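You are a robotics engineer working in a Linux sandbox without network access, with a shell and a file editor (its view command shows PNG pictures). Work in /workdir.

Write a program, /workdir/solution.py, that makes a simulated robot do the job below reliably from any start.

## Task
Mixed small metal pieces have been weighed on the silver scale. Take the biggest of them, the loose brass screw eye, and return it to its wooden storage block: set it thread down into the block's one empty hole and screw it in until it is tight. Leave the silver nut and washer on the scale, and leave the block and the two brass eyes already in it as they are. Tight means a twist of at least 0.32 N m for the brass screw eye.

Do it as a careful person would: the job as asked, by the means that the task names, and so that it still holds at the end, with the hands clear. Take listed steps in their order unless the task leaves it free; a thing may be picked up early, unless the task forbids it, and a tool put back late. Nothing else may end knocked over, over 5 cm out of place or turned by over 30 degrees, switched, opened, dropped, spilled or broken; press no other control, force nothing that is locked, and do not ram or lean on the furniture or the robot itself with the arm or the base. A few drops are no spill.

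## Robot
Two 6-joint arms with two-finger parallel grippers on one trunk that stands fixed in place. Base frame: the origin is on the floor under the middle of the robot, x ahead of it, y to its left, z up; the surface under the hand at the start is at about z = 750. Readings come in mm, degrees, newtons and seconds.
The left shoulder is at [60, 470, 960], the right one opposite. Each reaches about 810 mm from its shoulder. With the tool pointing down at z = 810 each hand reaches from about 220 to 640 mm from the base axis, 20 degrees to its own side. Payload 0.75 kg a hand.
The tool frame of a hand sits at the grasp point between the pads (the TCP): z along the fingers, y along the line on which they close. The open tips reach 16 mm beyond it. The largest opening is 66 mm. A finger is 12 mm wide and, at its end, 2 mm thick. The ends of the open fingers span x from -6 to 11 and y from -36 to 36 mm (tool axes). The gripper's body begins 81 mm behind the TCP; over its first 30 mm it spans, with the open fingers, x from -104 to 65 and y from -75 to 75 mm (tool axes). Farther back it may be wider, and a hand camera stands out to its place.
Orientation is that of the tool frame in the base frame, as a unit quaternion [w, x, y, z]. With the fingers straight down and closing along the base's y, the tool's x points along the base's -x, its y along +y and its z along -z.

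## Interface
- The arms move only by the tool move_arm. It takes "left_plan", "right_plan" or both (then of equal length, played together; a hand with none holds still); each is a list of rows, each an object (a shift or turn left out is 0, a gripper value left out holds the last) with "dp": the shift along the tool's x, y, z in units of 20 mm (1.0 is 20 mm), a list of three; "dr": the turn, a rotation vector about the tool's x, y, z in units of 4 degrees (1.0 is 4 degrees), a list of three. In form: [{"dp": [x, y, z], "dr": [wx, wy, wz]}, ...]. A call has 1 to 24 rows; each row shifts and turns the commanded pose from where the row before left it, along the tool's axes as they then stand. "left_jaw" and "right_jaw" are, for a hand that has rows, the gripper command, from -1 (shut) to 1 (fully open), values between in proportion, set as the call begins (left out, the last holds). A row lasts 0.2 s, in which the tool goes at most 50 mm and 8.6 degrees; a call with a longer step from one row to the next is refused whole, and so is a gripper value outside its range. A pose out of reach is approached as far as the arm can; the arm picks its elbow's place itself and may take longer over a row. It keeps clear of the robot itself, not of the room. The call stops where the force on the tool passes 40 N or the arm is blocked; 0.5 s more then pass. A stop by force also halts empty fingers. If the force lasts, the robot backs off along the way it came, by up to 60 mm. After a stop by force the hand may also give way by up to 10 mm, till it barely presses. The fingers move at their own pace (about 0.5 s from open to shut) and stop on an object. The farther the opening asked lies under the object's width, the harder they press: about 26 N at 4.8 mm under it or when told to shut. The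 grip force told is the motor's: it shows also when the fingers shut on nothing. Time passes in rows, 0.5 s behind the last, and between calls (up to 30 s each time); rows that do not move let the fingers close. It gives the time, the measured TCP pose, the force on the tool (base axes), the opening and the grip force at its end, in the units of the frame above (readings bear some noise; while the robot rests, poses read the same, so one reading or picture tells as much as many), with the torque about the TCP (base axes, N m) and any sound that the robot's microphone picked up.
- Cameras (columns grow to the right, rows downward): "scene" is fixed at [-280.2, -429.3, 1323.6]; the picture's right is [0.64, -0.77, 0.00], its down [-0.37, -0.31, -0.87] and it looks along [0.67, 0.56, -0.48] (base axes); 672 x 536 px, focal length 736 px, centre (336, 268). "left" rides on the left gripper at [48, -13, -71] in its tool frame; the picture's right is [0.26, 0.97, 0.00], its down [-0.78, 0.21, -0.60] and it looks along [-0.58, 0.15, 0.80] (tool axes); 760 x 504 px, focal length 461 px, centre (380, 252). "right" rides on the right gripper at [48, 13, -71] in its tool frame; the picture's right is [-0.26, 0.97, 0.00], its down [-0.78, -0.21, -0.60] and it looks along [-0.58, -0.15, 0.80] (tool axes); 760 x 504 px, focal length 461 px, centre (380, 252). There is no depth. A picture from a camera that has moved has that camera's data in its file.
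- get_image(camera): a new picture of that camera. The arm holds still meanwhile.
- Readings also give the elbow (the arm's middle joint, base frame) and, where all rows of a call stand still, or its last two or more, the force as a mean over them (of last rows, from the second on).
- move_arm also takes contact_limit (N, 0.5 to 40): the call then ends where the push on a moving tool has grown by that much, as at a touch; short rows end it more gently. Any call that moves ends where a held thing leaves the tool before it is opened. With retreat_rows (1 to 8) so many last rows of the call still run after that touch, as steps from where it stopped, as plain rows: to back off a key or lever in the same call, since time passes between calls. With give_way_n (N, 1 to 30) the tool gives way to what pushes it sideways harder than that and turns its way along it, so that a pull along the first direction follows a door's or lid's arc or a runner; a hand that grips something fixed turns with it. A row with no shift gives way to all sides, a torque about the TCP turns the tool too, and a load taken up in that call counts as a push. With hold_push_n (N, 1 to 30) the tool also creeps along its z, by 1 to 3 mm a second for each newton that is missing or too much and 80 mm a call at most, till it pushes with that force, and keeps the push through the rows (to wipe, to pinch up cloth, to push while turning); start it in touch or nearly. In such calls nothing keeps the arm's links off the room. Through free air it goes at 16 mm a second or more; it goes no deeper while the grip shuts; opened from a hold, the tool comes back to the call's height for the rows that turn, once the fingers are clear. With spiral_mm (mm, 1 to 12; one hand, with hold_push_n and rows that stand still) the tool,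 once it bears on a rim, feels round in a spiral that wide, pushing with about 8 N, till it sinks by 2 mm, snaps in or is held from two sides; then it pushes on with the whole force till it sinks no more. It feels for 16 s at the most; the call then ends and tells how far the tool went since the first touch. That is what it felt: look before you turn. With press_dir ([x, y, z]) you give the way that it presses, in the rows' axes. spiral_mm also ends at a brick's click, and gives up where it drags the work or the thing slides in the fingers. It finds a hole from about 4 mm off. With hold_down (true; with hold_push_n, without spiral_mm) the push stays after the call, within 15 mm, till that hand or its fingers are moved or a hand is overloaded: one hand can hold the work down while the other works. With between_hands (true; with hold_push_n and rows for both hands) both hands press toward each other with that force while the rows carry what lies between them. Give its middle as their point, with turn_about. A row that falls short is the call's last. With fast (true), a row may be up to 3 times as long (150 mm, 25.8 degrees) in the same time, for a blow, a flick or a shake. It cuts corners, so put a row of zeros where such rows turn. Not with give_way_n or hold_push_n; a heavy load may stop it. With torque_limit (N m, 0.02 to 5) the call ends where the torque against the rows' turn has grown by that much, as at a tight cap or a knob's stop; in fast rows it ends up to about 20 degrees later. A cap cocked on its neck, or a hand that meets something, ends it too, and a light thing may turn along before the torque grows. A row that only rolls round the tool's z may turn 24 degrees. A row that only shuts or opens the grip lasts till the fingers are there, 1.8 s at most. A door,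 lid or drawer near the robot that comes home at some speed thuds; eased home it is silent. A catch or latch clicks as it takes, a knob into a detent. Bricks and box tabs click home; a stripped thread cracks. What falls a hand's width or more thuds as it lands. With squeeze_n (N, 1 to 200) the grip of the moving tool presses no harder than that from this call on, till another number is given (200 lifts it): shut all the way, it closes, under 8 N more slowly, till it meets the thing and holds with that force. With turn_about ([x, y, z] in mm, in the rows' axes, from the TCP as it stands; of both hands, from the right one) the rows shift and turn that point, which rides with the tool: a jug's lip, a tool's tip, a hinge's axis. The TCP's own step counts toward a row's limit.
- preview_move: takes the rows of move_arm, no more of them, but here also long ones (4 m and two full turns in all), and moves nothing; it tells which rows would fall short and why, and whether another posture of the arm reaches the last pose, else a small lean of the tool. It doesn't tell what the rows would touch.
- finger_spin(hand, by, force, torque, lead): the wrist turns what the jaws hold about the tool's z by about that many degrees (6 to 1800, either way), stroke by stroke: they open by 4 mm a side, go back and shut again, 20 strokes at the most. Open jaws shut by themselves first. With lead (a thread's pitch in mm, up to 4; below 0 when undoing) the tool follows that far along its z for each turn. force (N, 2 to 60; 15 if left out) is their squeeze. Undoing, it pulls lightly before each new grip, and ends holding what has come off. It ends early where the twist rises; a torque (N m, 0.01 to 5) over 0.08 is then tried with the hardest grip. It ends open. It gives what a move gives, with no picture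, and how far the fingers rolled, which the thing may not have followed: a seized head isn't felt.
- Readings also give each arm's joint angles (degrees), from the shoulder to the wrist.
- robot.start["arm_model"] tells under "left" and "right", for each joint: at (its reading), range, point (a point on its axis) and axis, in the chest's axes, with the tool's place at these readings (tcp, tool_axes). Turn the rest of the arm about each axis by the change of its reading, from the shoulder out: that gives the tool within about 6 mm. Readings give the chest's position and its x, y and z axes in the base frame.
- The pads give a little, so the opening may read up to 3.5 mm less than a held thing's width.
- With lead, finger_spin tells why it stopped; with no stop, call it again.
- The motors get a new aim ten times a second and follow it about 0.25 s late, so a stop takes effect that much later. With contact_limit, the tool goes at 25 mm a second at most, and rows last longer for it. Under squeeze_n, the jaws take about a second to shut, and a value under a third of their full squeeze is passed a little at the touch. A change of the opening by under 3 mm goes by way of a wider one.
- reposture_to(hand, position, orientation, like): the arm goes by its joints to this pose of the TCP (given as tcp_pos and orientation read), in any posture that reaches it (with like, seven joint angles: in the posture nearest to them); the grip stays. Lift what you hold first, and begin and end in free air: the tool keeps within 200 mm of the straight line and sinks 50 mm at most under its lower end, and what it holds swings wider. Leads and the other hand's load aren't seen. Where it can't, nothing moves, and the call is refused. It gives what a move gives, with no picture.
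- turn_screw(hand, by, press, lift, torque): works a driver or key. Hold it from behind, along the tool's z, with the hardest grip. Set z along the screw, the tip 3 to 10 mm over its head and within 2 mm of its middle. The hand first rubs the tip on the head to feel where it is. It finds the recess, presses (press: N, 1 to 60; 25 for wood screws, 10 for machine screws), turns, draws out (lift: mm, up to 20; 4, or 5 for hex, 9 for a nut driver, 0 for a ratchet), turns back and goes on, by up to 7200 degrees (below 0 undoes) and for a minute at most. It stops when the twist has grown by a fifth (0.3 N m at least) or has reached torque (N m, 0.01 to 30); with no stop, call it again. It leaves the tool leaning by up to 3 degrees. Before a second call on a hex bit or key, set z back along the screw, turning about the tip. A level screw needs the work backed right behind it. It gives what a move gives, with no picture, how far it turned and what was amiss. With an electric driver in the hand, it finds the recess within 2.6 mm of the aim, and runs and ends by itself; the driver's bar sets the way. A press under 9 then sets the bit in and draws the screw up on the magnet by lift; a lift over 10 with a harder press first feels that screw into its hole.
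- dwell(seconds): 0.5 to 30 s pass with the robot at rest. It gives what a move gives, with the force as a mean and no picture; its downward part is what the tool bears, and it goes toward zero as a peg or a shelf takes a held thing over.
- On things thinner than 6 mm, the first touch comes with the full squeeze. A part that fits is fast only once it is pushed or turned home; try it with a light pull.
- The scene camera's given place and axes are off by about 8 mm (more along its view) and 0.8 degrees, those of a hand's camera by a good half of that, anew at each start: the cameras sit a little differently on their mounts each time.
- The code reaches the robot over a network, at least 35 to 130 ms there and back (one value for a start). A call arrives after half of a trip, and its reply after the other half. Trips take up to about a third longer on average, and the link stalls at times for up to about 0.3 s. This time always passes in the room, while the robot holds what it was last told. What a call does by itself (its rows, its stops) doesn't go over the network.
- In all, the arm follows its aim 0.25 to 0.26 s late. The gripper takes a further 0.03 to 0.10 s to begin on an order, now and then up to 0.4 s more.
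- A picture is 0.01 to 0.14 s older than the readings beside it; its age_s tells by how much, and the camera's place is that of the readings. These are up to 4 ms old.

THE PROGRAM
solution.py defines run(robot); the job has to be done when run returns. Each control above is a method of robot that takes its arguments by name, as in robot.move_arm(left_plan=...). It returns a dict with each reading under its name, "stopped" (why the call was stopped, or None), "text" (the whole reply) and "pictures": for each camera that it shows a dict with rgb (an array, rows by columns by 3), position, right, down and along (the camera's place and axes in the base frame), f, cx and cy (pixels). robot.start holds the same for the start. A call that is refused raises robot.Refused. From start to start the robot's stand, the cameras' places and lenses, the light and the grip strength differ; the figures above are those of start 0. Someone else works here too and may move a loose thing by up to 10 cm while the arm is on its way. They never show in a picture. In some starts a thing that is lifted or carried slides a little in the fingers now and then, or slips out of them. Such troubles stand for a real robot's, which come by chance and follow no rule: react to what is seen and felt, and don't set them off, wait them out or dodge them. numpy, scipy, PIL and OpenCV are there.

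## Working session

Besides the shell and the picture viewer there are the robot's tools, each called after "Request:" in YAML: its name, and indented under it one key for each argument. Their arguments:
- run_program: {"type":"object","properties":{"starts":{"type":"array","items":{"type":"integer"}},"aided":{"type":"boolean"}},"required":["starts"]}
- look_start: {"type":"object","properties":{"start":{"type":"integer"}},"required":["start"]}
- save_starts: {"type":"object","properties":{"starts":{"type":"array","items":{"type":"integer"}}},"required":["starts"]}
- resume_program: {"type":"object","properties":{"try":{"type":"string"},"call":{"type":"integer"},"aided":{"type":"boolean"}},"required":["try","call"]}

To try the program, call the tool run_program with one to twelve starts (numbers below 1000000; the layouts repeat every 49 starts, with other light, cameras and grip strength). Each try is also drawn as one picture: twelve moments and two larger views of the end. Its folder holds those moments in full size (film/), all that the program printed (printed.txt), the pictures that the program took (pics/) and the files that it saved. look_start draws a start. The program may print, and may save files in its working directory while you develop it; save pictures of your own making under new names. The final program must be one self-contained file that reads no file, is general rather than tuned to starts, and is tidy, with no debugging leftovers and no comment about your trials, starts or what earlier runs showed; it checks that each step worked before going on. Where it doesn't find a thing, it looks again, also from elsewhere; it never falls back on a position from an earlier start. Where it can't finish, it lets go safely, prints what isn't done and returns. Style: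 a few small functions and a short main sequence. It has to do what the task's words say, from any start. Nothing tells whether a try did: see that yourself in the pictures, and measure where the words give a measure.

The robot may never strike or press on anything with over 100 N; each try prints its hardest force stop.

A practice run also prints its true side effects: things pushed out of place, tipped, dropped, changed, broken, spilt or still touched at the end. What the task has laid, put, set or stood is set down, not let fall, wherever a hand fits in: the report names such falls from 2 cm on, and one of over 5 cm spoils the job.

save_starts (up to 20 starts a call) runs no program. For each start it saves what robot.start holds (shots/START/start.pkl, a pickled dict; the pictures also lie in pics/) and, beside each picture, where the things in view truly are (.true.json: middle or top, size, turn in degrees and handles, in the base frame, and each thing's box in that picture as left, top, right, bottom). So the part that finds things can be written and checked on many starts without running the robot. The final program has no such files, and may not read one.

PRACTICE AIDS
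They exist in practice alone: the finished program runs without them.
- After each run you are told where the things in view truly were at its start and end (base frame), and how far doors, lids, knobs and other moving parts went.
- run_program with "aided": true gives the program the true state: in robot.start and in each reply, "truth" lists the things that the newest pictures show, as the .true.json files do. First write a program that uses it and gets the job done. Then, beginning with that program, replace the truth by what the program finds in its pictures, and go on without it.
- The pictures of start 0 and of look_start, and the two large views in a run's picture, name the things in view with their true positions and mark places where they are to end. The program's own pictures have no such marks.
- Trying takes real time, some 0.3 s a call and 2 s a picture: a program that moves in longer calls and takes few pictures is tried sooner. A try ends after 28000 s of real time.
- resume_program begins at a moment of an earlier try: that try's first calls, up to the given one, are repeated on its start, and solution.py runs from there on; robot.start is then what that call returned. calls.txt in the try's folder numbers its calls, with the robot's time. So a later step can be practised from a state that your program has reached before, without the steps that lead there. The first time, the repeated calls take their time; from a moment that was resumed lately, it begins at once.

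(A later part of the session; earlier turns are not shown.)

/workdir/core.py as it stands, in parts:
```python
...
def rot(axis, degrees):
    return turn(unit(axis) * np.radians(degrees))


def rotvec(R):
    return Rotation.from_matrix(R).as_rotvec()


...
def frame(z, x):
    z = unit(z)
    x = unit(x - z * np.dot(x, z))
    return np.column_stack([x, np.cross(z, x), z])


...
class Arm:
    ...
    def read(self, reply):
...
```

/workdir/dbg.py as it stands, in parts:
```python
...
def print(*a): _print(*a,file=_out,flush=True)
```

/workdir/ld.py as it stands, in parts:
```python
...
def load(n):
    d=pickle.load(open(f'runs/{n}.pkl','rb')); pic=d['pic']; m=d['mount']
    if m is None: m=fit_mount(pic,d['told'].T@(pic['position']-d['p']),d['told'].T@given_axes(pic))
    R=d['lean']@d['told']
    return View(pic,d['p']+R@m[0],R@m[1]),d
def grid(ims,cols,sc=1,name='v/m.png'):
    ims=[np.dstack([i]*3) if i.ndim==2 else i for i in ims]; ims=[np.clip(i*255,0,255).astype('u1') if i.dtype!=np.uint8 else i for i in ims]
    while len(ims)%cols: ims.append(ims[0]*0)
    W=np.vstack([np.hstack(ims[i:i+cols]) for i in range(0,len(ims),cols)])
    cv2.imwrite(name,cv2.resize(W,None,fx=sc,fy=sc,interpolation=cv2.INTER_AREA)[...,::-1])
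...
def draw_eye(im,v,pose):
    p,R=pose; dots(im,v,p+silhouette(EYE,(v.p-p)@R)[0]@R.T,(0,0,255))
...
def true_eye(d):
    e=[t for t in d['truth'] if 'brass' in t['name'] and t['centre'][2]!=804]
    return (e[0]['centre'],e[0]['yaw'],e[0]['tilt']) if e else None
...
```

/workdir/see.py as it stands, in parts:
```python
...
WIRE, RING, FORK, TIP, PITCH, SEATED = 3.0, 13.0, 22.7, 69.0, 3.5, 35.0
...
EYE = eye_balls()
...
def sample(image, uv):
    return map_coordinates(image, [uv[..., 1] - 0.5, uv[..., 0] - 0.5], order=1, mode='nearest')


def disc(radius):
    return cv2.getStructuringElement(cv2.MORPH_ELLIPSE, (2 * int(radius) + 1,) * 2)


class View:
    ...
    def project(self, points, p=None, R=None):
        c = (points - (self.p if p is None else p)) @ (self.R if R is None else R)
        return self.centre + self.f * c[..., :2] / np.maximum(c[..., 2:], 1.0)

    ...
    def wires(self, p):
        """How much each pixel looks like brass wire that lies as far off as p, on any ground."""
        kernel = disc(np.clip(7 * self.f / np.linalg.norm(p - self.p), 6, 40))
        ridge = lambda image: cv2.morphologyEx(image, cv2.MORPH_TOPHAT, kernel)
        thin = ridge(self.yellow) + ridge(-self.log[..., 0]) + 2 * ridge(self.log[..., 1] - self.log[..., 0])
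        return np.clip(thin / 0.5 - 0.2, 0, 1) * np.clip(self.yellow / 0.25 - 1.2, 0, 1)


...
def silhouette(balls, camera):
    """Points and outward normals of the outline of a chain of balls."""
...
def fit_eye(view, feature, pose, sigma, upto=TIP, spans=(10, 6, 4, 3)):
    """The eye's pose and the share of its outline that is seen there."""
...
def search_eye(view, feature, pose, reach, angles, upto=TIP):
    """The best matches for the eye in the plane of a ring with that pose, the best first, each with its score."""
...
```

View /workdir/v/m.png

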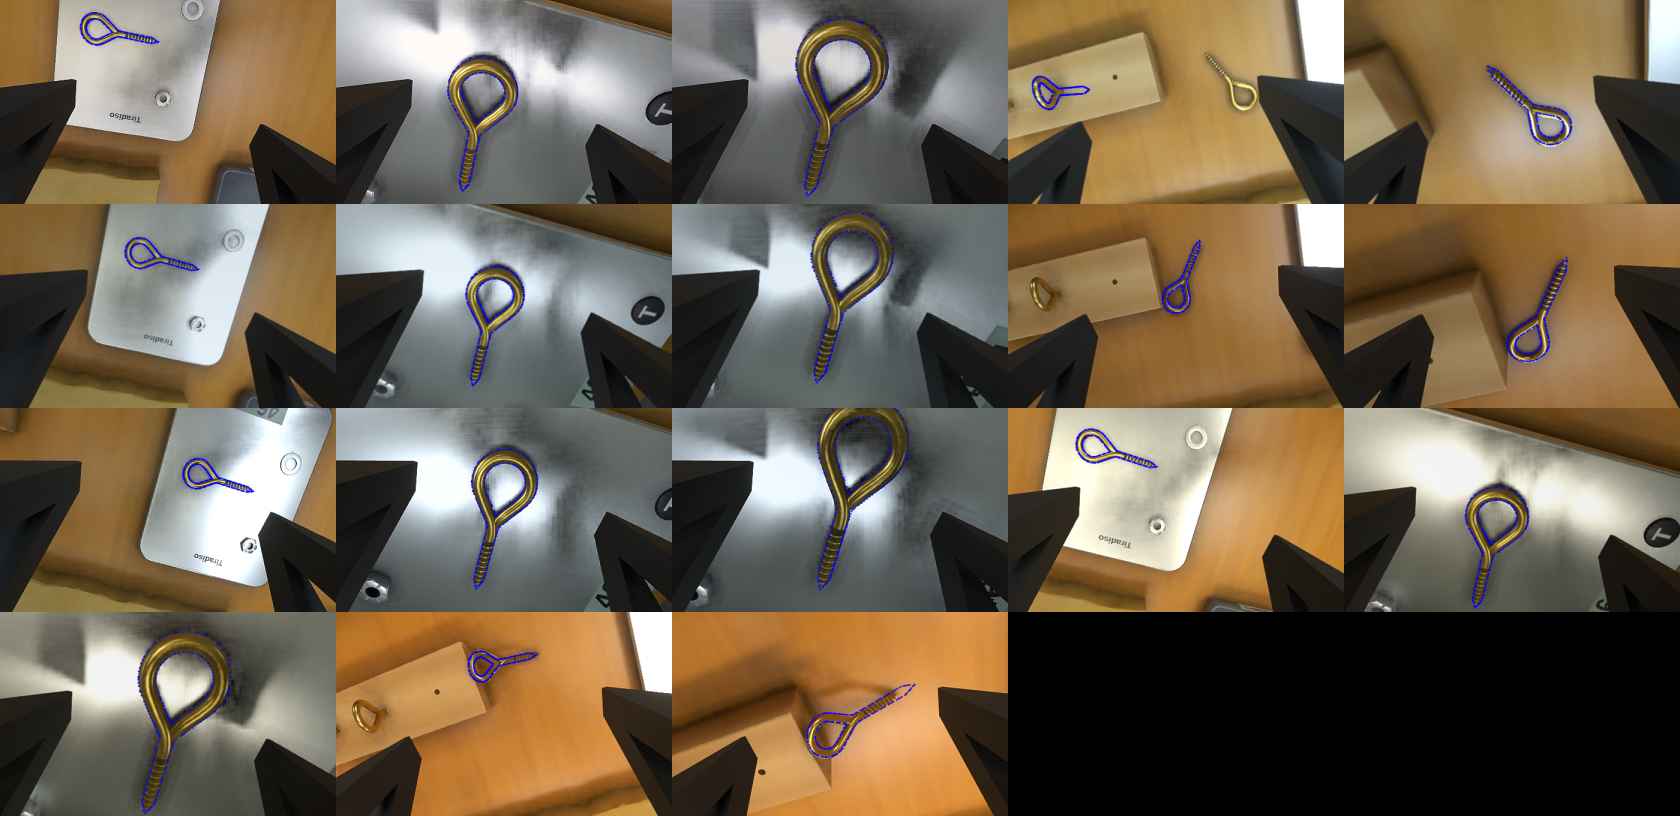

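```bash
cd /workdir; cat > a4.py <<'E'
exec(open('ld.py').read())
ims=[]
for s in (1,2,4):
    v,d=load(f'022_start{s}/l4')
    G=d['told']; a=-G[:,0]; n=-G[:,2]
    pose=(d['p']-35*a+2.5*G[:,0]-14*n,frame(a,np.cross(n,a)))
    ps,m=fit_eye(v,v.yellow,pose,(5,5,5,8,8,8),upto=28); print(s,'l4',pose[0],ps[0],ps[1][:,2],ps[1][:,1],m,true_eye(d))
    im=v.rgb.copy(); draw_eye(im,v,ps); ims.append(im[:400,150:600])
    for k in ('r2_0','r2_1','r3','r4','r5'):
        v,d=load(f'022_start{s}/{k}')
        if k=='r2_0':
            pose,sc=next(search_eye(v,v.wires(pose[0]),pose,25,range(-12,13,4),upto=30))
        pose,m=fit_eye(v,v.yellow,pose,(8,8,8,8,8,8),upto=28); print(s,k,round(sc,2),pose[0],pose[1][:,2],pose[1][:,1],round(m,2),true_eye(d))
        im=v.rgb.copy(); draw_eye(im,v,pose); ims.append(im[:400,150:600])
grid(ims,6,.6)
E
python3 a4.py
```

```text
1 l4 [329.82  69.85 846.06] [328.53  71.79 848.6 ] [ 0.06  0.71 -0.7 ] [-0.08  0.7   0.71] 0.552015 ([321.0, 84.0, 829.0], -96.0, 40)
1 r2_0 0.62 [317.02  71.17 844.26] [ 0.1   0.65 -0.75] [0.06 0.75 0.66] 0.99 ([321.0, 85.0, 828.0], -96.0, 40)
1 r2_1 0.62 [317.07  72.09 844.54] [ 0.11  0.65 -0.75] [0.07 0.75 0.66] 0.99 ([321.0, 85.0, 828.0], -96.0, 40)
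1 r3 0.62 [319.26  73.09 843.67] [ 0.21  0.62 -0.76] [0.07 0.76 0.64] 1.0 ([321.0, 85.0, 828.0], -96.0, 40)
1 r4 0.62 [318.76  72.29 845.08] [ 0.26  0.6  -0.76] [0.07 0.77 0.64] 1.0 ([321.0, 85.0, 828.0], -96.0, 40)
1 r5 0.62 [318.4   72.31 845.53] [ 0.26  0.6  -0.76] [0.07 0.77 0.63] 0.88 ([321.0, 85.0, 828.0], -96.0, 40)
2 l4 [329.92 114.71 844.67] [328.09 111.96 840.73] [ 0.05  0.81 -0.58] [-0.01  0.58  0.81] 0.4975945 ([326.0, 131.0, 828.0], -92.0, 44)
2 r2_0 0.72 [316.69 118.96 837.24] [ 0.04  0.69 -0.72] [-0.01  0.72  0.69] 1.0 ([327.0, 131.0, 828.0], -92.0, 44)
2 r2_1 0.72 [315.94 120.69 839.52] [ 0.04  0.69 -0.72] [-0.02  0.72  0.69] 0.97 ([327.0, 130.0, 828.0], -92.0, 44)
2 r3 0.72 [318.12 121.46 837.95] [ 0.06  0.67 -0.74] [-0.01  0.74  0.67] 1.0 ([327.0, 130.0, 828.0], -92.0, 44)
2 r4 0.72 [316.93 120.64 840.17] [ 0.03  0.68 -0.73] [-0.01  0.73  0.68] 0.98 ([327.0, 131.0, 828.0], -92.0, 44)
2 r5 0.72 [317.05 121.83 839.84] [ 0.03  0.69 -0.72] [-0.01  0.72  0.69] 0.8 ([327.0, 131.0, 827.0], -92.0, 44)
4 l4 [328.39  69.99 845.02] [326.73  68.88 842.85] [ 0.06  0.8  -0.6 ] [-0.02  0.6   0.8 ] 0.4820647 ([325.0, 85.0, 830.0], -93.0, 43)
4 r2_0 0.68 [325.62  68.33 847.99] [-0.04  0.69 -0.72] [-0.05  0.72  0.69] 1.0 ([326.0, 84.0, 830.0], -93.0, 43)
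4 r2_1 0.68 [325.04  68.63 849.6 ] [-0.05  0.69 -0.72] [-0.05  0.72  0.7 ] 1.0 ([326.0, 84.0, 831.0], -93.0, 43)
4 r3 0.68 [326.96  69.77 848.64] [ 0.03  0.69 -0.73] [-0.05  0.73  0.69] 1.0 ([327.0, 84.0, 830.0], -93.0, 43)
4 r4 0.68 [327.34  69.05 849.89] [ 0.03  0.69 -0.73] [-0.05  0.73  0.69] 1.0 ([327.0, 84.0, 830.0], -93.0, 43)
4 r5 0.68 [328.86  69.34 849.18] [-0.01  0.69 -0.72] [-0.05  0.72  0.69] 0.83 ([327.0, 84.0, 831.0], -93.0, 43)
```

View /workdir/v/m.png

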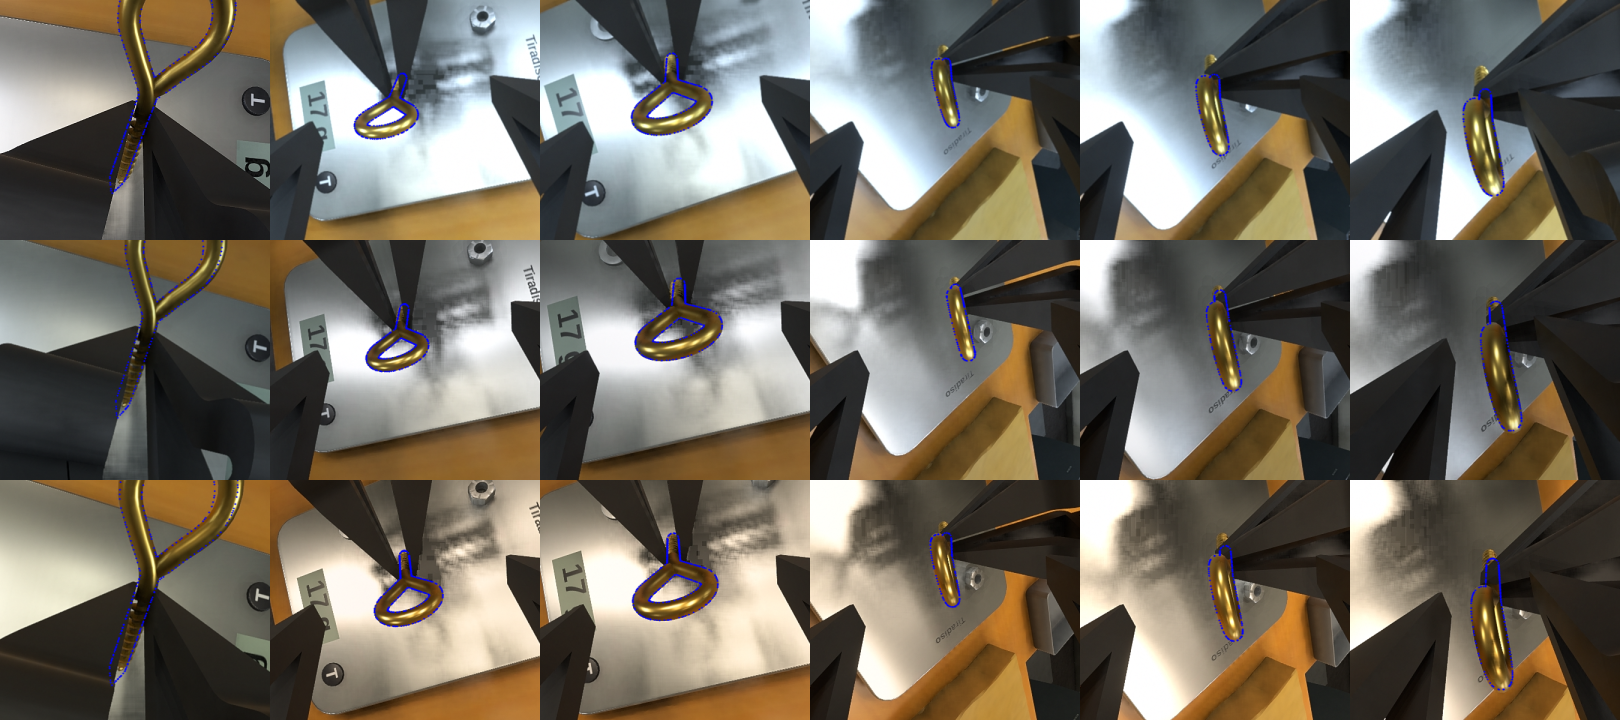

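```bash
cd /workdir; cat > a5.py <<'E'
exec(open('ld.py').read())
ims=[]
for s in (1,2,4):
    for k in ('r7','r8','r9','r10','r11','r12','r13'):
        v,d=load(f'022_start{s}/{k}'); G=d['told']
        best=None;t=time.time()
        for ang in (-20,-10,0,10,20):
            pose=(d['p']+G@[1,0,0],G@rot(Y,ang))
            ps,m=fit_eye(v,v.yellow,pose,(5,1.5,5,3,10,2),spans=(14,8,5,3))
            if best is None or m>best[1]: best=ps,m,ang
        ps,m,ang=best
        print(s,k,ang,G.T@(ps[0]-d['p']),np.degrees(rotvec(G.T@ps[1])),'tip',G.T@(ps[0]+TIP*ps[1][:,2]-d['p']),round(m,2),true_eye(d),d['p'],round(time.time()-t,1))
        im=v.rgb.copy(); draw_eye(im,v,ps); ims.append(im[60:360,270:470])
grid(ims,7,1.1)
E
python3 a5.py
```

```text
1 r7 0 [ 0.44 -1.4  -0.67] [-1.16  3.61  0.62] tip [ 4.77  0.02 68.18] 0.86 ([321.0, 86.0, 828.0], -96.0, 42) [318.9  72.7 844.2] 0.5
1 r8 -10 [ 3.88  0.21 -8.51] [ 3.52 -9.7   3.11] tip [-7.62 -4.32 59.37] 0.61 ([325.0, -21.0, 878.0], -90.0, 3) [328.5 -20.2 899.5] 0.6
1 r9 -20 [ 0.54 -1.02 -1.43] [ 3.55 -9.58  2.  ] tip [-10.86  -5.48  66.48] 0.73 ([286.0, -201.0, 909.0], -91.0, 3) [ 289.4 -200.6  929.8] 0.5
1 r10 -20 [ 0.69 -0.9  -1.83] [ 3.72 -9.45  1.5 ] tip [-10.57  -5.51  66.09] 0.75 ([297.0, -170.0, 868.0], -91.0, 2) [ 299.9 -169.4  889.5] 0.5
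1 r11 -20 [ 0.55 -0.94 -1.66] [ 3.81 -9.3   1.55] tip [-10.53  -5.65  66.28] 0.78 ([306.0, -171.0, 853.0], -91.0, 3) [ 308.9 -169.9  874.3] 0.5
1 r12 -10 [ 3.21 -0.21 -6.59] [ 3.03 -9.36  3.75] tip [-7.88 -4.21 61.4 ] 0.69 ([309.0, -173.0, 854.0], -1.0, 2) [ 309.6 -169.7  874.9] 0.4
1 r13 -10 [ 0.88 -0.97 -2.08] [ 3.62 -9.04  0.75] tip [-9.93 -5.38 65.93] 0.76 ([312.0, -171.0, 854.0], 89.0, 2) [ 310.3 -170.1  875.5] 0.4
2 r7 0 [-0.99 -0.9  -0.26] [-1.71  1.92  1.73] tip [ 1.29  1.18 68.67] 0.81 ([327.0, 131.0, 827.0], -92.0, 47) [317.1 121.9 837.7] 0.5
2 r8 0 [-1.18 -0.31  3.06] [1.35 1.1  0.97] tip [ 0.15 -1.92 72.03] 0.81 ([324.0, 23.0, 874.0], -90.0, 13) [328.8  26.5 899.6] 0.5
2 r9 -20 [-3.77 -1.04  7.2 ] [  3.51 -13.52   1.76] tip [-19.81  -5.47  74.16] 0.91 ([282.0, -151.0, 904.0], -91.0, 12) [ 289.  -150.   930.4] 0.5
2 r10 0 [-1.95 -0.46  6.45] [1.59 1.62 1.29] tip [ 0.02 -2.35 75.4 ] 0.91 ([293.0, -122.0, 862.0], -92.0, 15) [ 300.5 -119.7  890. ] 0.6
2 r11 10 [-0.89 -0.08  4.95] [-0.09 12.71  0.91] tip [14.29  0.14 72.26] 0.92 ([304.0, -122.0, 847.0], -92.0, 15) [ 310.8 -120.   875.5] 0.4
2 r12 -10 [  8.61   3.36 -16.89] [ 4.68 -8.23 -1.41] tip [-1.33 -2.13 51.17] 0.68 ([307.0, -128.0, 843.0], -2.0, 14) [ 310.2 -119.5  874.7] 0.5
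2 r13 0 [ 4.3  -0.39  3.04] [ 2.21 -1.13  7.4 ] tip [ 3.12 -3.12 71.98] 0.67 ([316.0, -122.0, 841.0], 89.0, 12) [ 310.4 -119.8  874.2] 0.5
4 r7 -10 [ 2.28  1.43 -9.66] [ 3.69 -4.29 -3.58] tip [-3.   -2.84 59.01] 0.76 ([327.0, 85.0, 831.0], -92.0, 44) [325.9  69.3 849.5] 0.6
4 r8 -10 [-2.68 -0.28 -0.14] [ 3.13 -4.11 -4.97] tip [-7.78 -3.82 68.58] 0.68 ([327.0, -13.0, 875.0], -95.0, 1) [328.5 -19.3 899.4] 0.5
4 r9 0 [-4.55 -1.05  3.56] [-0.34  3.47 -0.21] tip [-0.37 -0.64 72.44] 0.71 ([289.0, -193.0, 907.0], -95.0, 2) [ 289.8 -199.2  929.9] 0.4
4 r10 -10 [  3.33   1.71 -10.38] [ 3.17 -1.47 -3.73] tip [ 1.44 -2.05 58.49] 0.71 ([299.0, -165.0, 867.0], -95.0, 1) [ 299.7 -170.5  890.6] 0.6
4 r11 -20 [-1.77  0.06 -2.35] [ 4.05 -7.48 -2.36] tip [-10.85  -4.62  65.89] 0.73 ([309.0, -164.0, 852.0], -95.0, 1) [ 310.2 -169.5  875.7] 0.4
4 r12 0 [-2.95 -0.41  0.65] [-0.28  2.59 -0.01] tip [ 0.17 -0.07 69.58] 0.71 ([310.0, -164.0, 852.0], -5.0, 2) [ 310.6 -170.2  874.8] 0.5
4 r13 0 [-1.81 -0.11 -1.64] [ 0.14  3.01 -1.08] tip [ 1.82 -0.3  67.26] 0.76 ([308.0, -164.0, 852.0], 85.0, 4) [ 310.2 -169.8  875.1] 0.5
```

View /workdir/v/m.png

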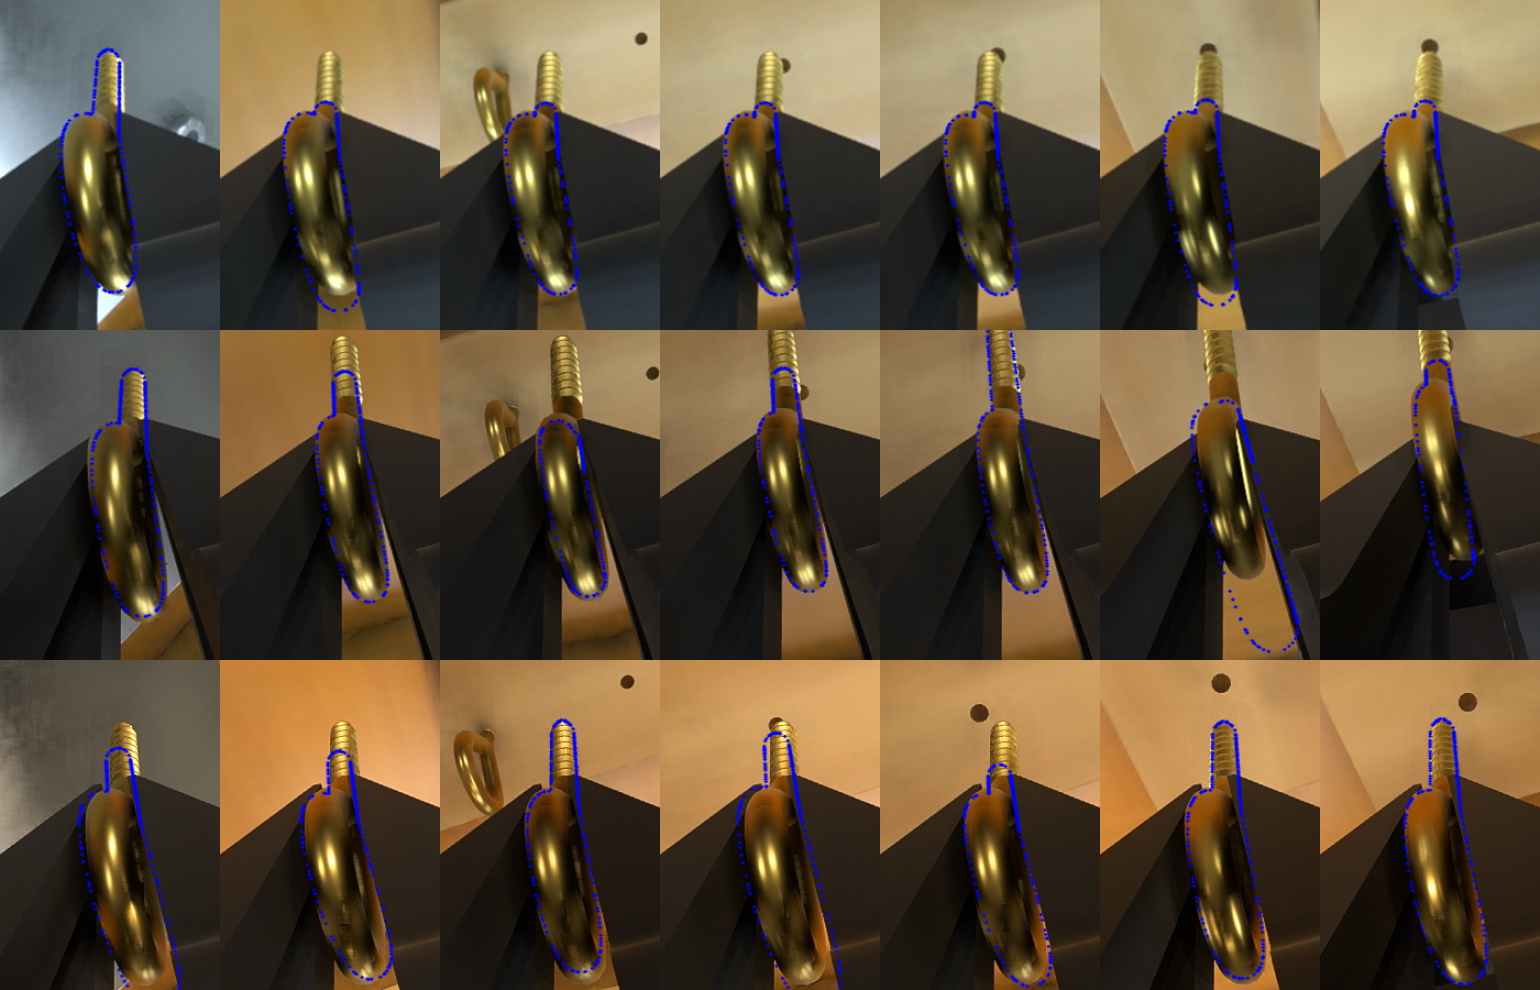

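```bash
cd /workdir; cat > a6.py <<'E'
exec(open('ld.py').read())
ims=[];ims2=[];ims3=[]
for s,k in ((1,'r7'),(1,'r8'),(1,'r9'),(1,'r11'),(2,'r8'),(2,'r10'),(2,'r12'),(4,'r8'),(4,'r9'),(4,'r11')):
        v,d=load(f'022_start{s}/{k}')
        c=np.s_[10:370,300:460]
        ims.append(v.rgb[c])
        L=v.log
        bg=np.log(cv2.medianBlur(v.rgb,51).astype('f4')+8)
        ims2.append(np.linalg.norm(L-bg,axis=2)[c]/.6)
        g=np.hypot(cv2.Sobel(v.light,cv2.CV_32F,1,0),cv2.Sobel(v.light,cv2.CV_32F,0,1))/8
        g=cv2.morphologyEx(g,cv2.MORPH_CLOSE,disc(3))
        ims3.append(g[c]/.06)
grid(ims+ims2+ims3,10,1)
E
python3 a6.py
```

```text
(no output)
```

View /workdir/v/m.png

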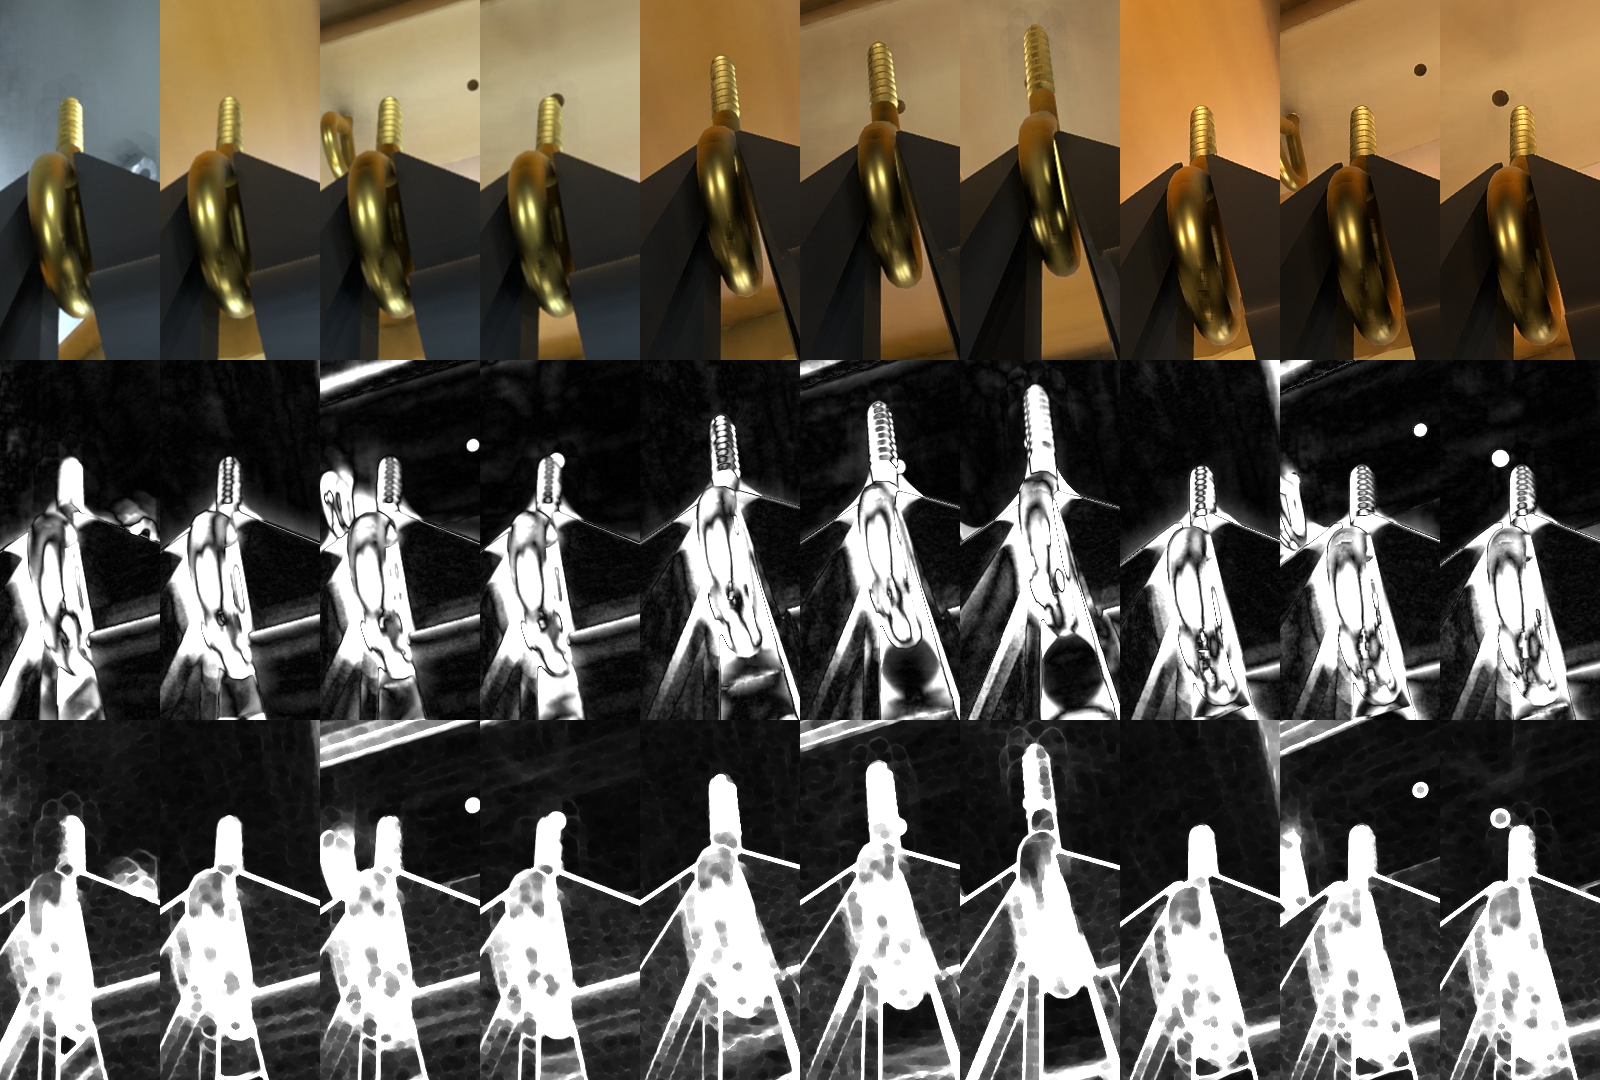

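```bash
cd /workdir; cat > a7.py <<'E'
exec(open('ld.py').read())
def rough(v):
    slope=lambda dx,dy: cv2.Sobel(v.log,cv2.CV_32F,dx,dy)
    g=np.sqrt((slope(1,0)**2+slope(0,1)**2).mean(2))/8
    g=cv2.morphologyEx(cv2.morphologyEx(g,cv2.MORPH_CLOSE,disc(3)),cv2.MORPH_OPEN,disc(3))
    return np.clip(g/0.04-0.3,0,1)*np.clip(v.yellow/0.15-0.7,0,1)
def search_held(v,F,p,G):
    beside=[]
    best=[]
    for a in range(-24,37,3):
        R=G@rot(Y,a)
        pts,nr=silhouette(EYE,(v.p-p)@R)
        w=np.where(pts[:,2]>FORK+8,2.,1.)
        sh=np.array([(x,y,z) for x in range(-9,10) for y in (-1,0,1) for z in range(-9,20,2)])@G.T
        ins=sample(F,v.project(p+sh[:,None]+(pts-nr)@R.T)); out=sample(F,v.project(p+sh[:,None]+(pts+nr)@R.T))
        sc=((ins-out)*w).sum(1)/w.sum()
        best.append((sc.max(),p+sh[sc.argmax()],R))
    return max(best,key=lambda b:b[0])
if __name__=='__main__':
  ims=[];ims2=[]
  for s in (1,2,4):
    for k in ('r7','r8','r9','r10','r11','r12','r13'):
        v,d=load(f'022_start{s}/{k}'); G=d['told']; t=time.time()
        F=rough(v)
        sc,p,R=search_held(v,F,d['p'],G)
        ps,m=fit_eye(v,F,(p,R),(3,1,3,2,5,2),spans=(6,4,3))
        print(s,k,round(sc,2),G.T@(p-d['p']),G.T@(ps[0]-d['p']),np.degrees(rotvec(G.T@ps[1])),'tip',G.T@(ps[0]+TIP*ps[1][:,2]-d['p']),round(m,2),np.array(true_eye(d)[0])-ps[0]-26.5*ps[1][:,2],true_eye(d)[2],round(time.time()-t,1))
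        im=v.rgb.copy(); draw_eye(im,v,ps); ims.append(im[10:370,300:460]); ims2.append(F[10:370,300:460])
  grid(ims[::2]+ims2[::2],11,.9)
E
python3 a7.py
```

```text
1 r7 0.78 [ 9.  1. -9.] [ 1.01 -1.34 -0.29] [-1.26  2.71  1.65] tip [ 4.25  0.22 68.62] 0.68 [ 1.09 -3.55  3.94] 42 1.1
1 r8 0.81 [ 7.  1. -9.] [ 1.75 -0.73 -2.69] [-0.82  2.29  3.71] tip [ 4.48  0.34 66.25] 0.68 [-0.56 -0.5   2.27] 3 1.2
1 r9 0.78 [ 9.  1. -7.] [ 8.57  0.87 -6.23] [ 0.02 -3.02  6.09] tip [ 4.94  0.65 62.68] 0.67 [ 3.9  -1.23 -0.61] 3 1.1
1 r10 0.7 [ 7.  1. -9.] [ 0.14 -1.64  0.67] [-1.4   2.58  5.02] tip [ 3.17  0.18 69.58] 0.63 [-1.71  0.34  5.64] 2 1.0
1 r11 0.78 [ 7.  1. -9.] [ 0.45 -1.44  0.02] [-1.18  2.7   4.21] tip [ 3.65  0.09 68.93] 0.64 [-1.12 -0.25  5.18] 3 0.9
1 r12 0.8 [ 5.  1. -7.] [ 1.22 -0.83 -1.34] [-1.38  4.45  4.11] tip [ 6.51  1.02 67.43] 0.65 [-0.69 -0.08  4.18] 2 1.0
1 r13 0.75 [ 5.  1. -5.] [ 0.37 -1.24  0.24] [-2.08  5.89  2.24] tip [ 7.4   1.4  68.83] 0.66 [-1.42 -1.07  5.07] 2 0.9
2 r7 0.76 [ 5.  1. -9.] [ 0.38 -0.63 -3.28] [-1.64  1.77  1.2 ] tip [ 2.48  1.37 65.66] 0.79 [10.52 -7.28  5.76] 47 1.2
2 r8 0.84 [ 5.  1. -5.] [-1.04 -0.14  3.21] [-0.27  8.76  0.53] tip [ 9.47  0.23 71.4 ] 0.75 [-1.51 -3.65  3.77] 13 1.5
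2 r9 0.83 [ 5.  1. -3.] [ 3.21  0.55 -1.02] [0.13 6.14 1.48] tip [10.59  0.49 67.59] 0.75 [-0.9  -1.61 -1.08] 12 2.0
2 r10 0.83 [ 5.  1. -3.] [0.15 0.   4.39] [-0.31 11.1  -0.09] tip [13.43  0.36 72.1 ] 0.73 [-2.31 -2.5   2.4 ] 15 1.6
2 r11 0.79 [ 5.  1. -3.] [-0.04 -0.07  4.57] [-0.38 11.26 -0.4 ] tip [13.43  0.34 72.24] 0.74 [-1.73 -2.11  2.07] 15 1.6
2 r12 0.82 [ 9.  1. -3.] [ 7.92  1.06 -1.63] [0.16 9.24 1.03] tip [19.01  0.97 66.47] 0.77 [-2.11  3.68 -7.18] 14 1.5
2 r13 0.75 [5. 0. 1.] [4.96 0.35 2.39] [ 1.12 13.82  2.83] tip [21.47 -0.57 69.38] 0.67 [-5.76 -2.21 -5.1 ] 12 2.0
4 r7 0.74 [ 4.  1. -9.] [-1.54 -0.06 -1.75] [0.02 1.66 0.62] tip [ 0.46 -0.07 67.22] 0.67 [ 1.42 -1.43 -0.64] 44 1.6
4 r8 0.76 [ 4.  1. -9.] [ 3.03  0.9  -8.57] [0.41 0.1  1.97] tip [ 3.16  0.41 60.43] 0.65 [ 1.59  5.64 -6.47] 1 1.5
4 r9 0.77 [ 4.  1. -7.] [ 0.87  0.36 -4.12] [ 0.35  0.83 -0.31] tip [ 1.87 -0.06 64.87] 0.67 [ 0.41  5.86 -0.53] 2 1.5
4 r10 0.75 [ 5.  1. -9.] [ 1.05  0.53 -4.62] [ 0.42  0.89 -0.8 ] tip [ 2.12  0.02 64.37] 0.56 [ 0.89  5.3  -1.73] 1 1.9
4 r11 0.76 [ 4.  1. -9.] [ 2.91  1.29 -8.29] [ 0.89  0.38 -0.56] tip [ 3.36  0.21 60.7 ] 0.63 [ 1.91  4.57 -5.5 ] 1 1.6
4 r12 0.78 [ 4.  1. -7.] [ 0.7   0.41 -3.82] [0.31 0.62 0.49] tip [ 1.45  0.03 65.18] 0.66 [-0.4   7.12 -0.12] 2 1.6
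4 r13 0.78 [ 5.  1. -9.] [ 0.71  0.35 -3.92] [0.31 0.85 0.05] tip [ 1.74 -0.03 65.07] 0.69 [-3.31  5.95 -0.53] 4 1.3
```

View /workdir/v/m.png

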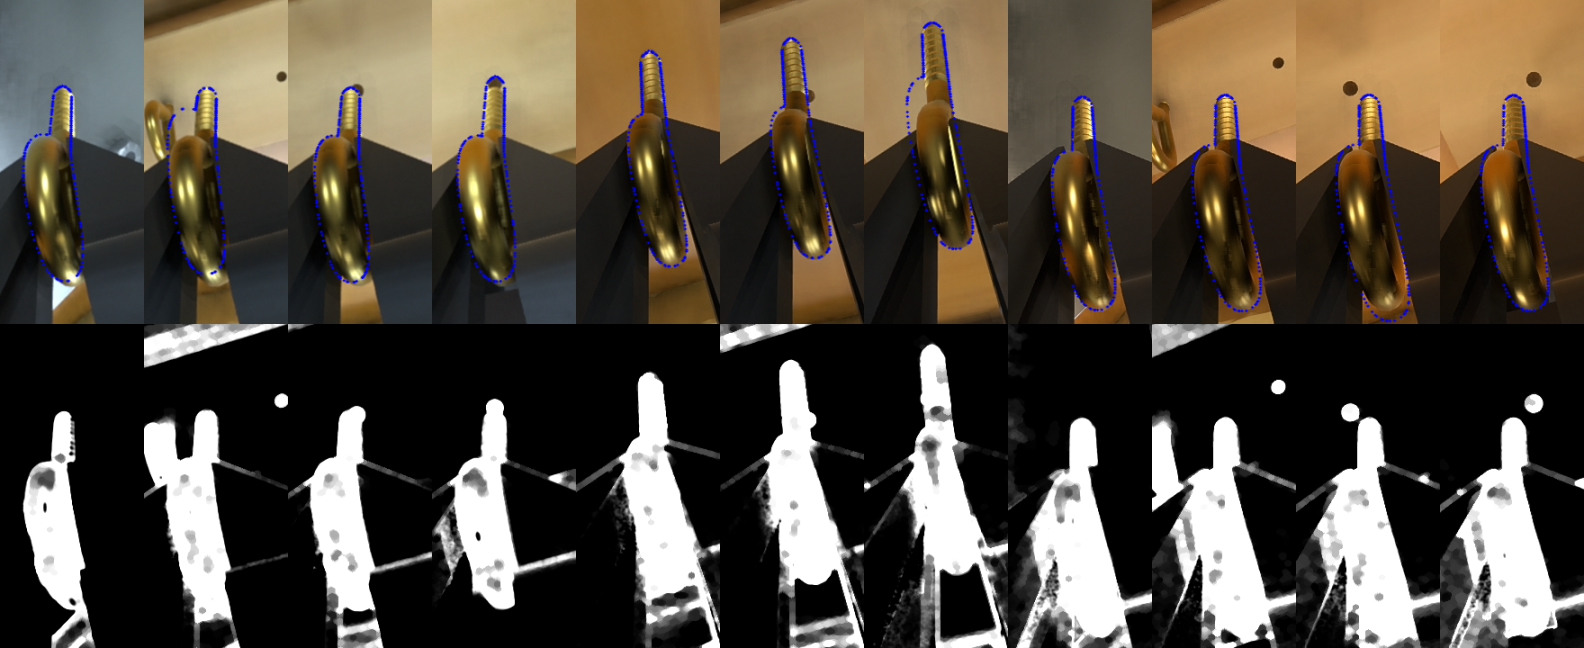

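```bash
cd /workdir; cat > a7.py <<'E'
exec(open('ld.py').read())
def rough(v):
    slope=lambda dx,dy: cv2.Sobel(v.log,cv2.CV_32F,dx,dy)
    g=np.sqrt((slope(1,0)**2+slope(0,1)**2).mean(2))/8
    g=cv2.morphologyEx(cv2.morphologyEx(g,cv2.MORPH_CLOSE,disc(3)),cv2.MORPH_OPEN,disc(3))
    return np.clip(g/0.04-0.3,0,1)*np.clip(cv2.morphologyEx(v.yellow,cv2.MORPH_CLOSE,disc(3))/0.3-1.3,0,1)
def search_held(v,F,p,G):
    best=[]
    sh=np.array([(x,y,z) for x in (-1,0,1) for y in (-1,0,1) for z in range(-6,18)])@G.T
    for a in range(-24,37,2):
        R=G@rot(Y,a)
        pts,nr=silhouette(EYE,(v.p-p)@R)
        w=np.where(pts[:,2]>FORK+8,2.,1.)
        ins=sample(F,v.project(p+sh[:,None]+(pts-nr)@R.T)); out=sample(F,v.project(p+sh[:,None]+(pts+nr)@R.T))
        sc=((ins-out)*w).sum(1)/w.sum()
        best.append((sc.max(),p+sh[sc.argmax()],R))
    return max(best,key=lambda b:b[0])
if __name__=='__main__':
  ims=[];ims2=[]
  for s in (1,2,4):
    for k in ('r7','r8','r9','r10','r11','r12','r13'):
        v,d=load(f'022_start{s}/{k}'); G=d['told']; t=time.time()
        F=rough(v)
        sc,p,R=search_held(v,F,d['p'],G)
        ps,m=fit_eye(v,F,(p,R),(.7,1,3,2,5,2),spans=(6,4,3))
        print(s,k,round(sc,2),G.T@(p-d['p']),G.T@(ps[0]-d['p']),np.degrees(rotvec(G.T@ps[1])),'tip',G.T@(ps[0]+TIP*ps[1][:,2]-d['p']),round(m,2),np.array(true_eye(d)[0])-ps[0]-26.5*ps[1][:,2],true_eye(d)[2],round(time.time()-t,1))
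        im=v.rgb.copy(); draw_eye(im,v,ps); ims.append(im[10:370,300:460]); ims2.append(F[10:370,300:460])
  grid(ims[::2]+ims2[::2],11,.9)
E
python3 a7.py
```

```text
1 r7 0.57 [ 1. -1. -1.] [ 0.6  -0.98 -1.41] [-0.96  3.55  0.57] tip [ 4.86  0.19 67.44] 0.76 [ 1.21 -2.96  2.95] 42 0.6
1 r8 0.71 [ 1. -1.  1.] [-2.22 -2.56  6.42] [-1.71  3.99  1.15] tip [ 2.57 -0.45 75.22] 0.75 [-3.7   0.89 11.35] 3 0.5
1 r9 0.71 [ 0. -1.  2.] [-2.46 -2.7   6.65] [-1.9   3.22  1.41] tip [ 1.39 -0.36 75.5 ] 0.65 [-4.18  1.34 12.3 ] 3 0.5
1 r10 0.75 [ 1. -1.  0.] [-0.09 -1.57  1.1 ] [-1.38  2.79  2.45] tip [ 3.23  0.16 70.  ] 0.61 [-1.82  0.31  6.07] 2 0.6
1 r11 0.76 [ 1. -1.  0.] [-0.18 -1.62  1.16] [-1.48  3.07  2.26] tip [ 3.49  0.24 70.04] 0.6 [-1.56 -0.2   6.31] 3 0.5
1 r12 0.73 [ 1. -1. -1.] [ 0.96 -1.36 -1.65] [-0.71 -0.27  2.92] tip [ 0.62 -0.51 67.34] 0.65 [-1.6  -2.51  3.95] 2 0.9
1 r13 0.73 [ 1. -1.  1.] [-1.8  -2.36  4.85] [-1.68  3.1   1.46] tip [ 1.9  -0.28 73.72] 0.67 [ 2.01 -2.4   9.81] 2 0.6
2 r7 0.74 [-0.  0. -4.] [ 0.34 -0.5  -3.68] [-1.44  1.93  1.07] tip [ 2.65  1.25 65.26] 0.76 [10.57 -7.02  5.45] 47 0.7
2 r8 0.8 [ 1.  1. -6.] [ 3.18  1.74 -6.93] [1.04 7.52 0.16] tip [12.22  0.51 61.47] 0.65 [ 2.05 -4.83 -6.34] 13 0.6
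2 r9 0.9 [-1.  0.  3.] [-0.56 -0.06  2.38] [-0.1   9.55  0.15] tip [10.89  0.07 70.42] 0.85 [-3.1  -1.09  2.1 ] 12 0.7
2 r10 0.87 [-0.  0.  4.] [-0.62 -0.04  4.43] [-0.08 12.61  0.17] tip [14.44  0.08 71.76] 0.82 [-2.4  -2.37  2.3 ] 15 0.6
2 r11 0.87 [-0.  0.  3.] [-0.75 -0.14  4.57] [-0.23 12.57 -0.11] tip [14.26  0.12 71.91] 0.79 [-1.84 -1.98  1.94] 15 1.0
2 r12 0.89 [ 0. -0.  7.] [-0.25  0.    7.16] [-0.21 15.65  1.09] tip [18.37  0.43 73.6 ] 0.71 [-2.94 -1.6   0.98] 14 0.8
2 r13 0.73 [ 1. -1. 14.] [ 0.67 -0.82 15.89] [ 0.21 15.69 -0.14] tip [19.33 -1.09 82.32] 0.67 [-2.33 -3.18  8.19] 12 0.7
4 r7 0.78 [ 0. -0. -4.] [-2.37 -0.2  -1.68] [-0.14  2.36  0.32] tip [ 0.46 -0.02 67.26] 0.64 [ 0.91 -1.46 -0.56] 44 0.7
4 r8 0.75 [-0.  0. -3.] [ 0.03  0.3  -3.16] [0.42 0.97 0.73] tip [ 1.2  -0.19 65.83] 0.7 [-1.02  6.24 -1.07] 1 0.6
4 r9 0.74 [ 0.  0. -3.] [ 0.59  0.46 -3.81] [0.52 0.86 0.82] tip [ 1.64 -0.16 65.18] 0.69 [ 0.15  5.84 -0.21] 2 0.5
4 r10 0.7 [-0. -0. -1.] [-0.33 -0.12 -0.69] [0.1  0.64 0.88] tip [ 0.45 -0.23 68.3 ] 0.55 [-0.58  5.81  2.2 ] 1 0.5
4 r11 0.73 [ 1. -0. -1.] [-1.36 -0.41  0.38] [0.01 1.21 0.93] tip [ 0.1  -0.41 69.36] 0.63 [-1.94  5.86  3.17] 1 0.8
4 r12 0.75 [ 1.  0. -1.] [-4.34 -1.74  6.45] [-0.81  1.69  1.61] tip [-2.32 -0.74 75.41] 0.61 [-2.05  2.54 10.12] 2 0.9
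4 r13 0.81 [-0. -0. -3.] [-0.1   0.17 -1.98] [0.37 0.84 0.4 ] tip [ 0.92 -0.28 67.01] 0.79 [-2.5   5.75  1.41] 4 0.9
```

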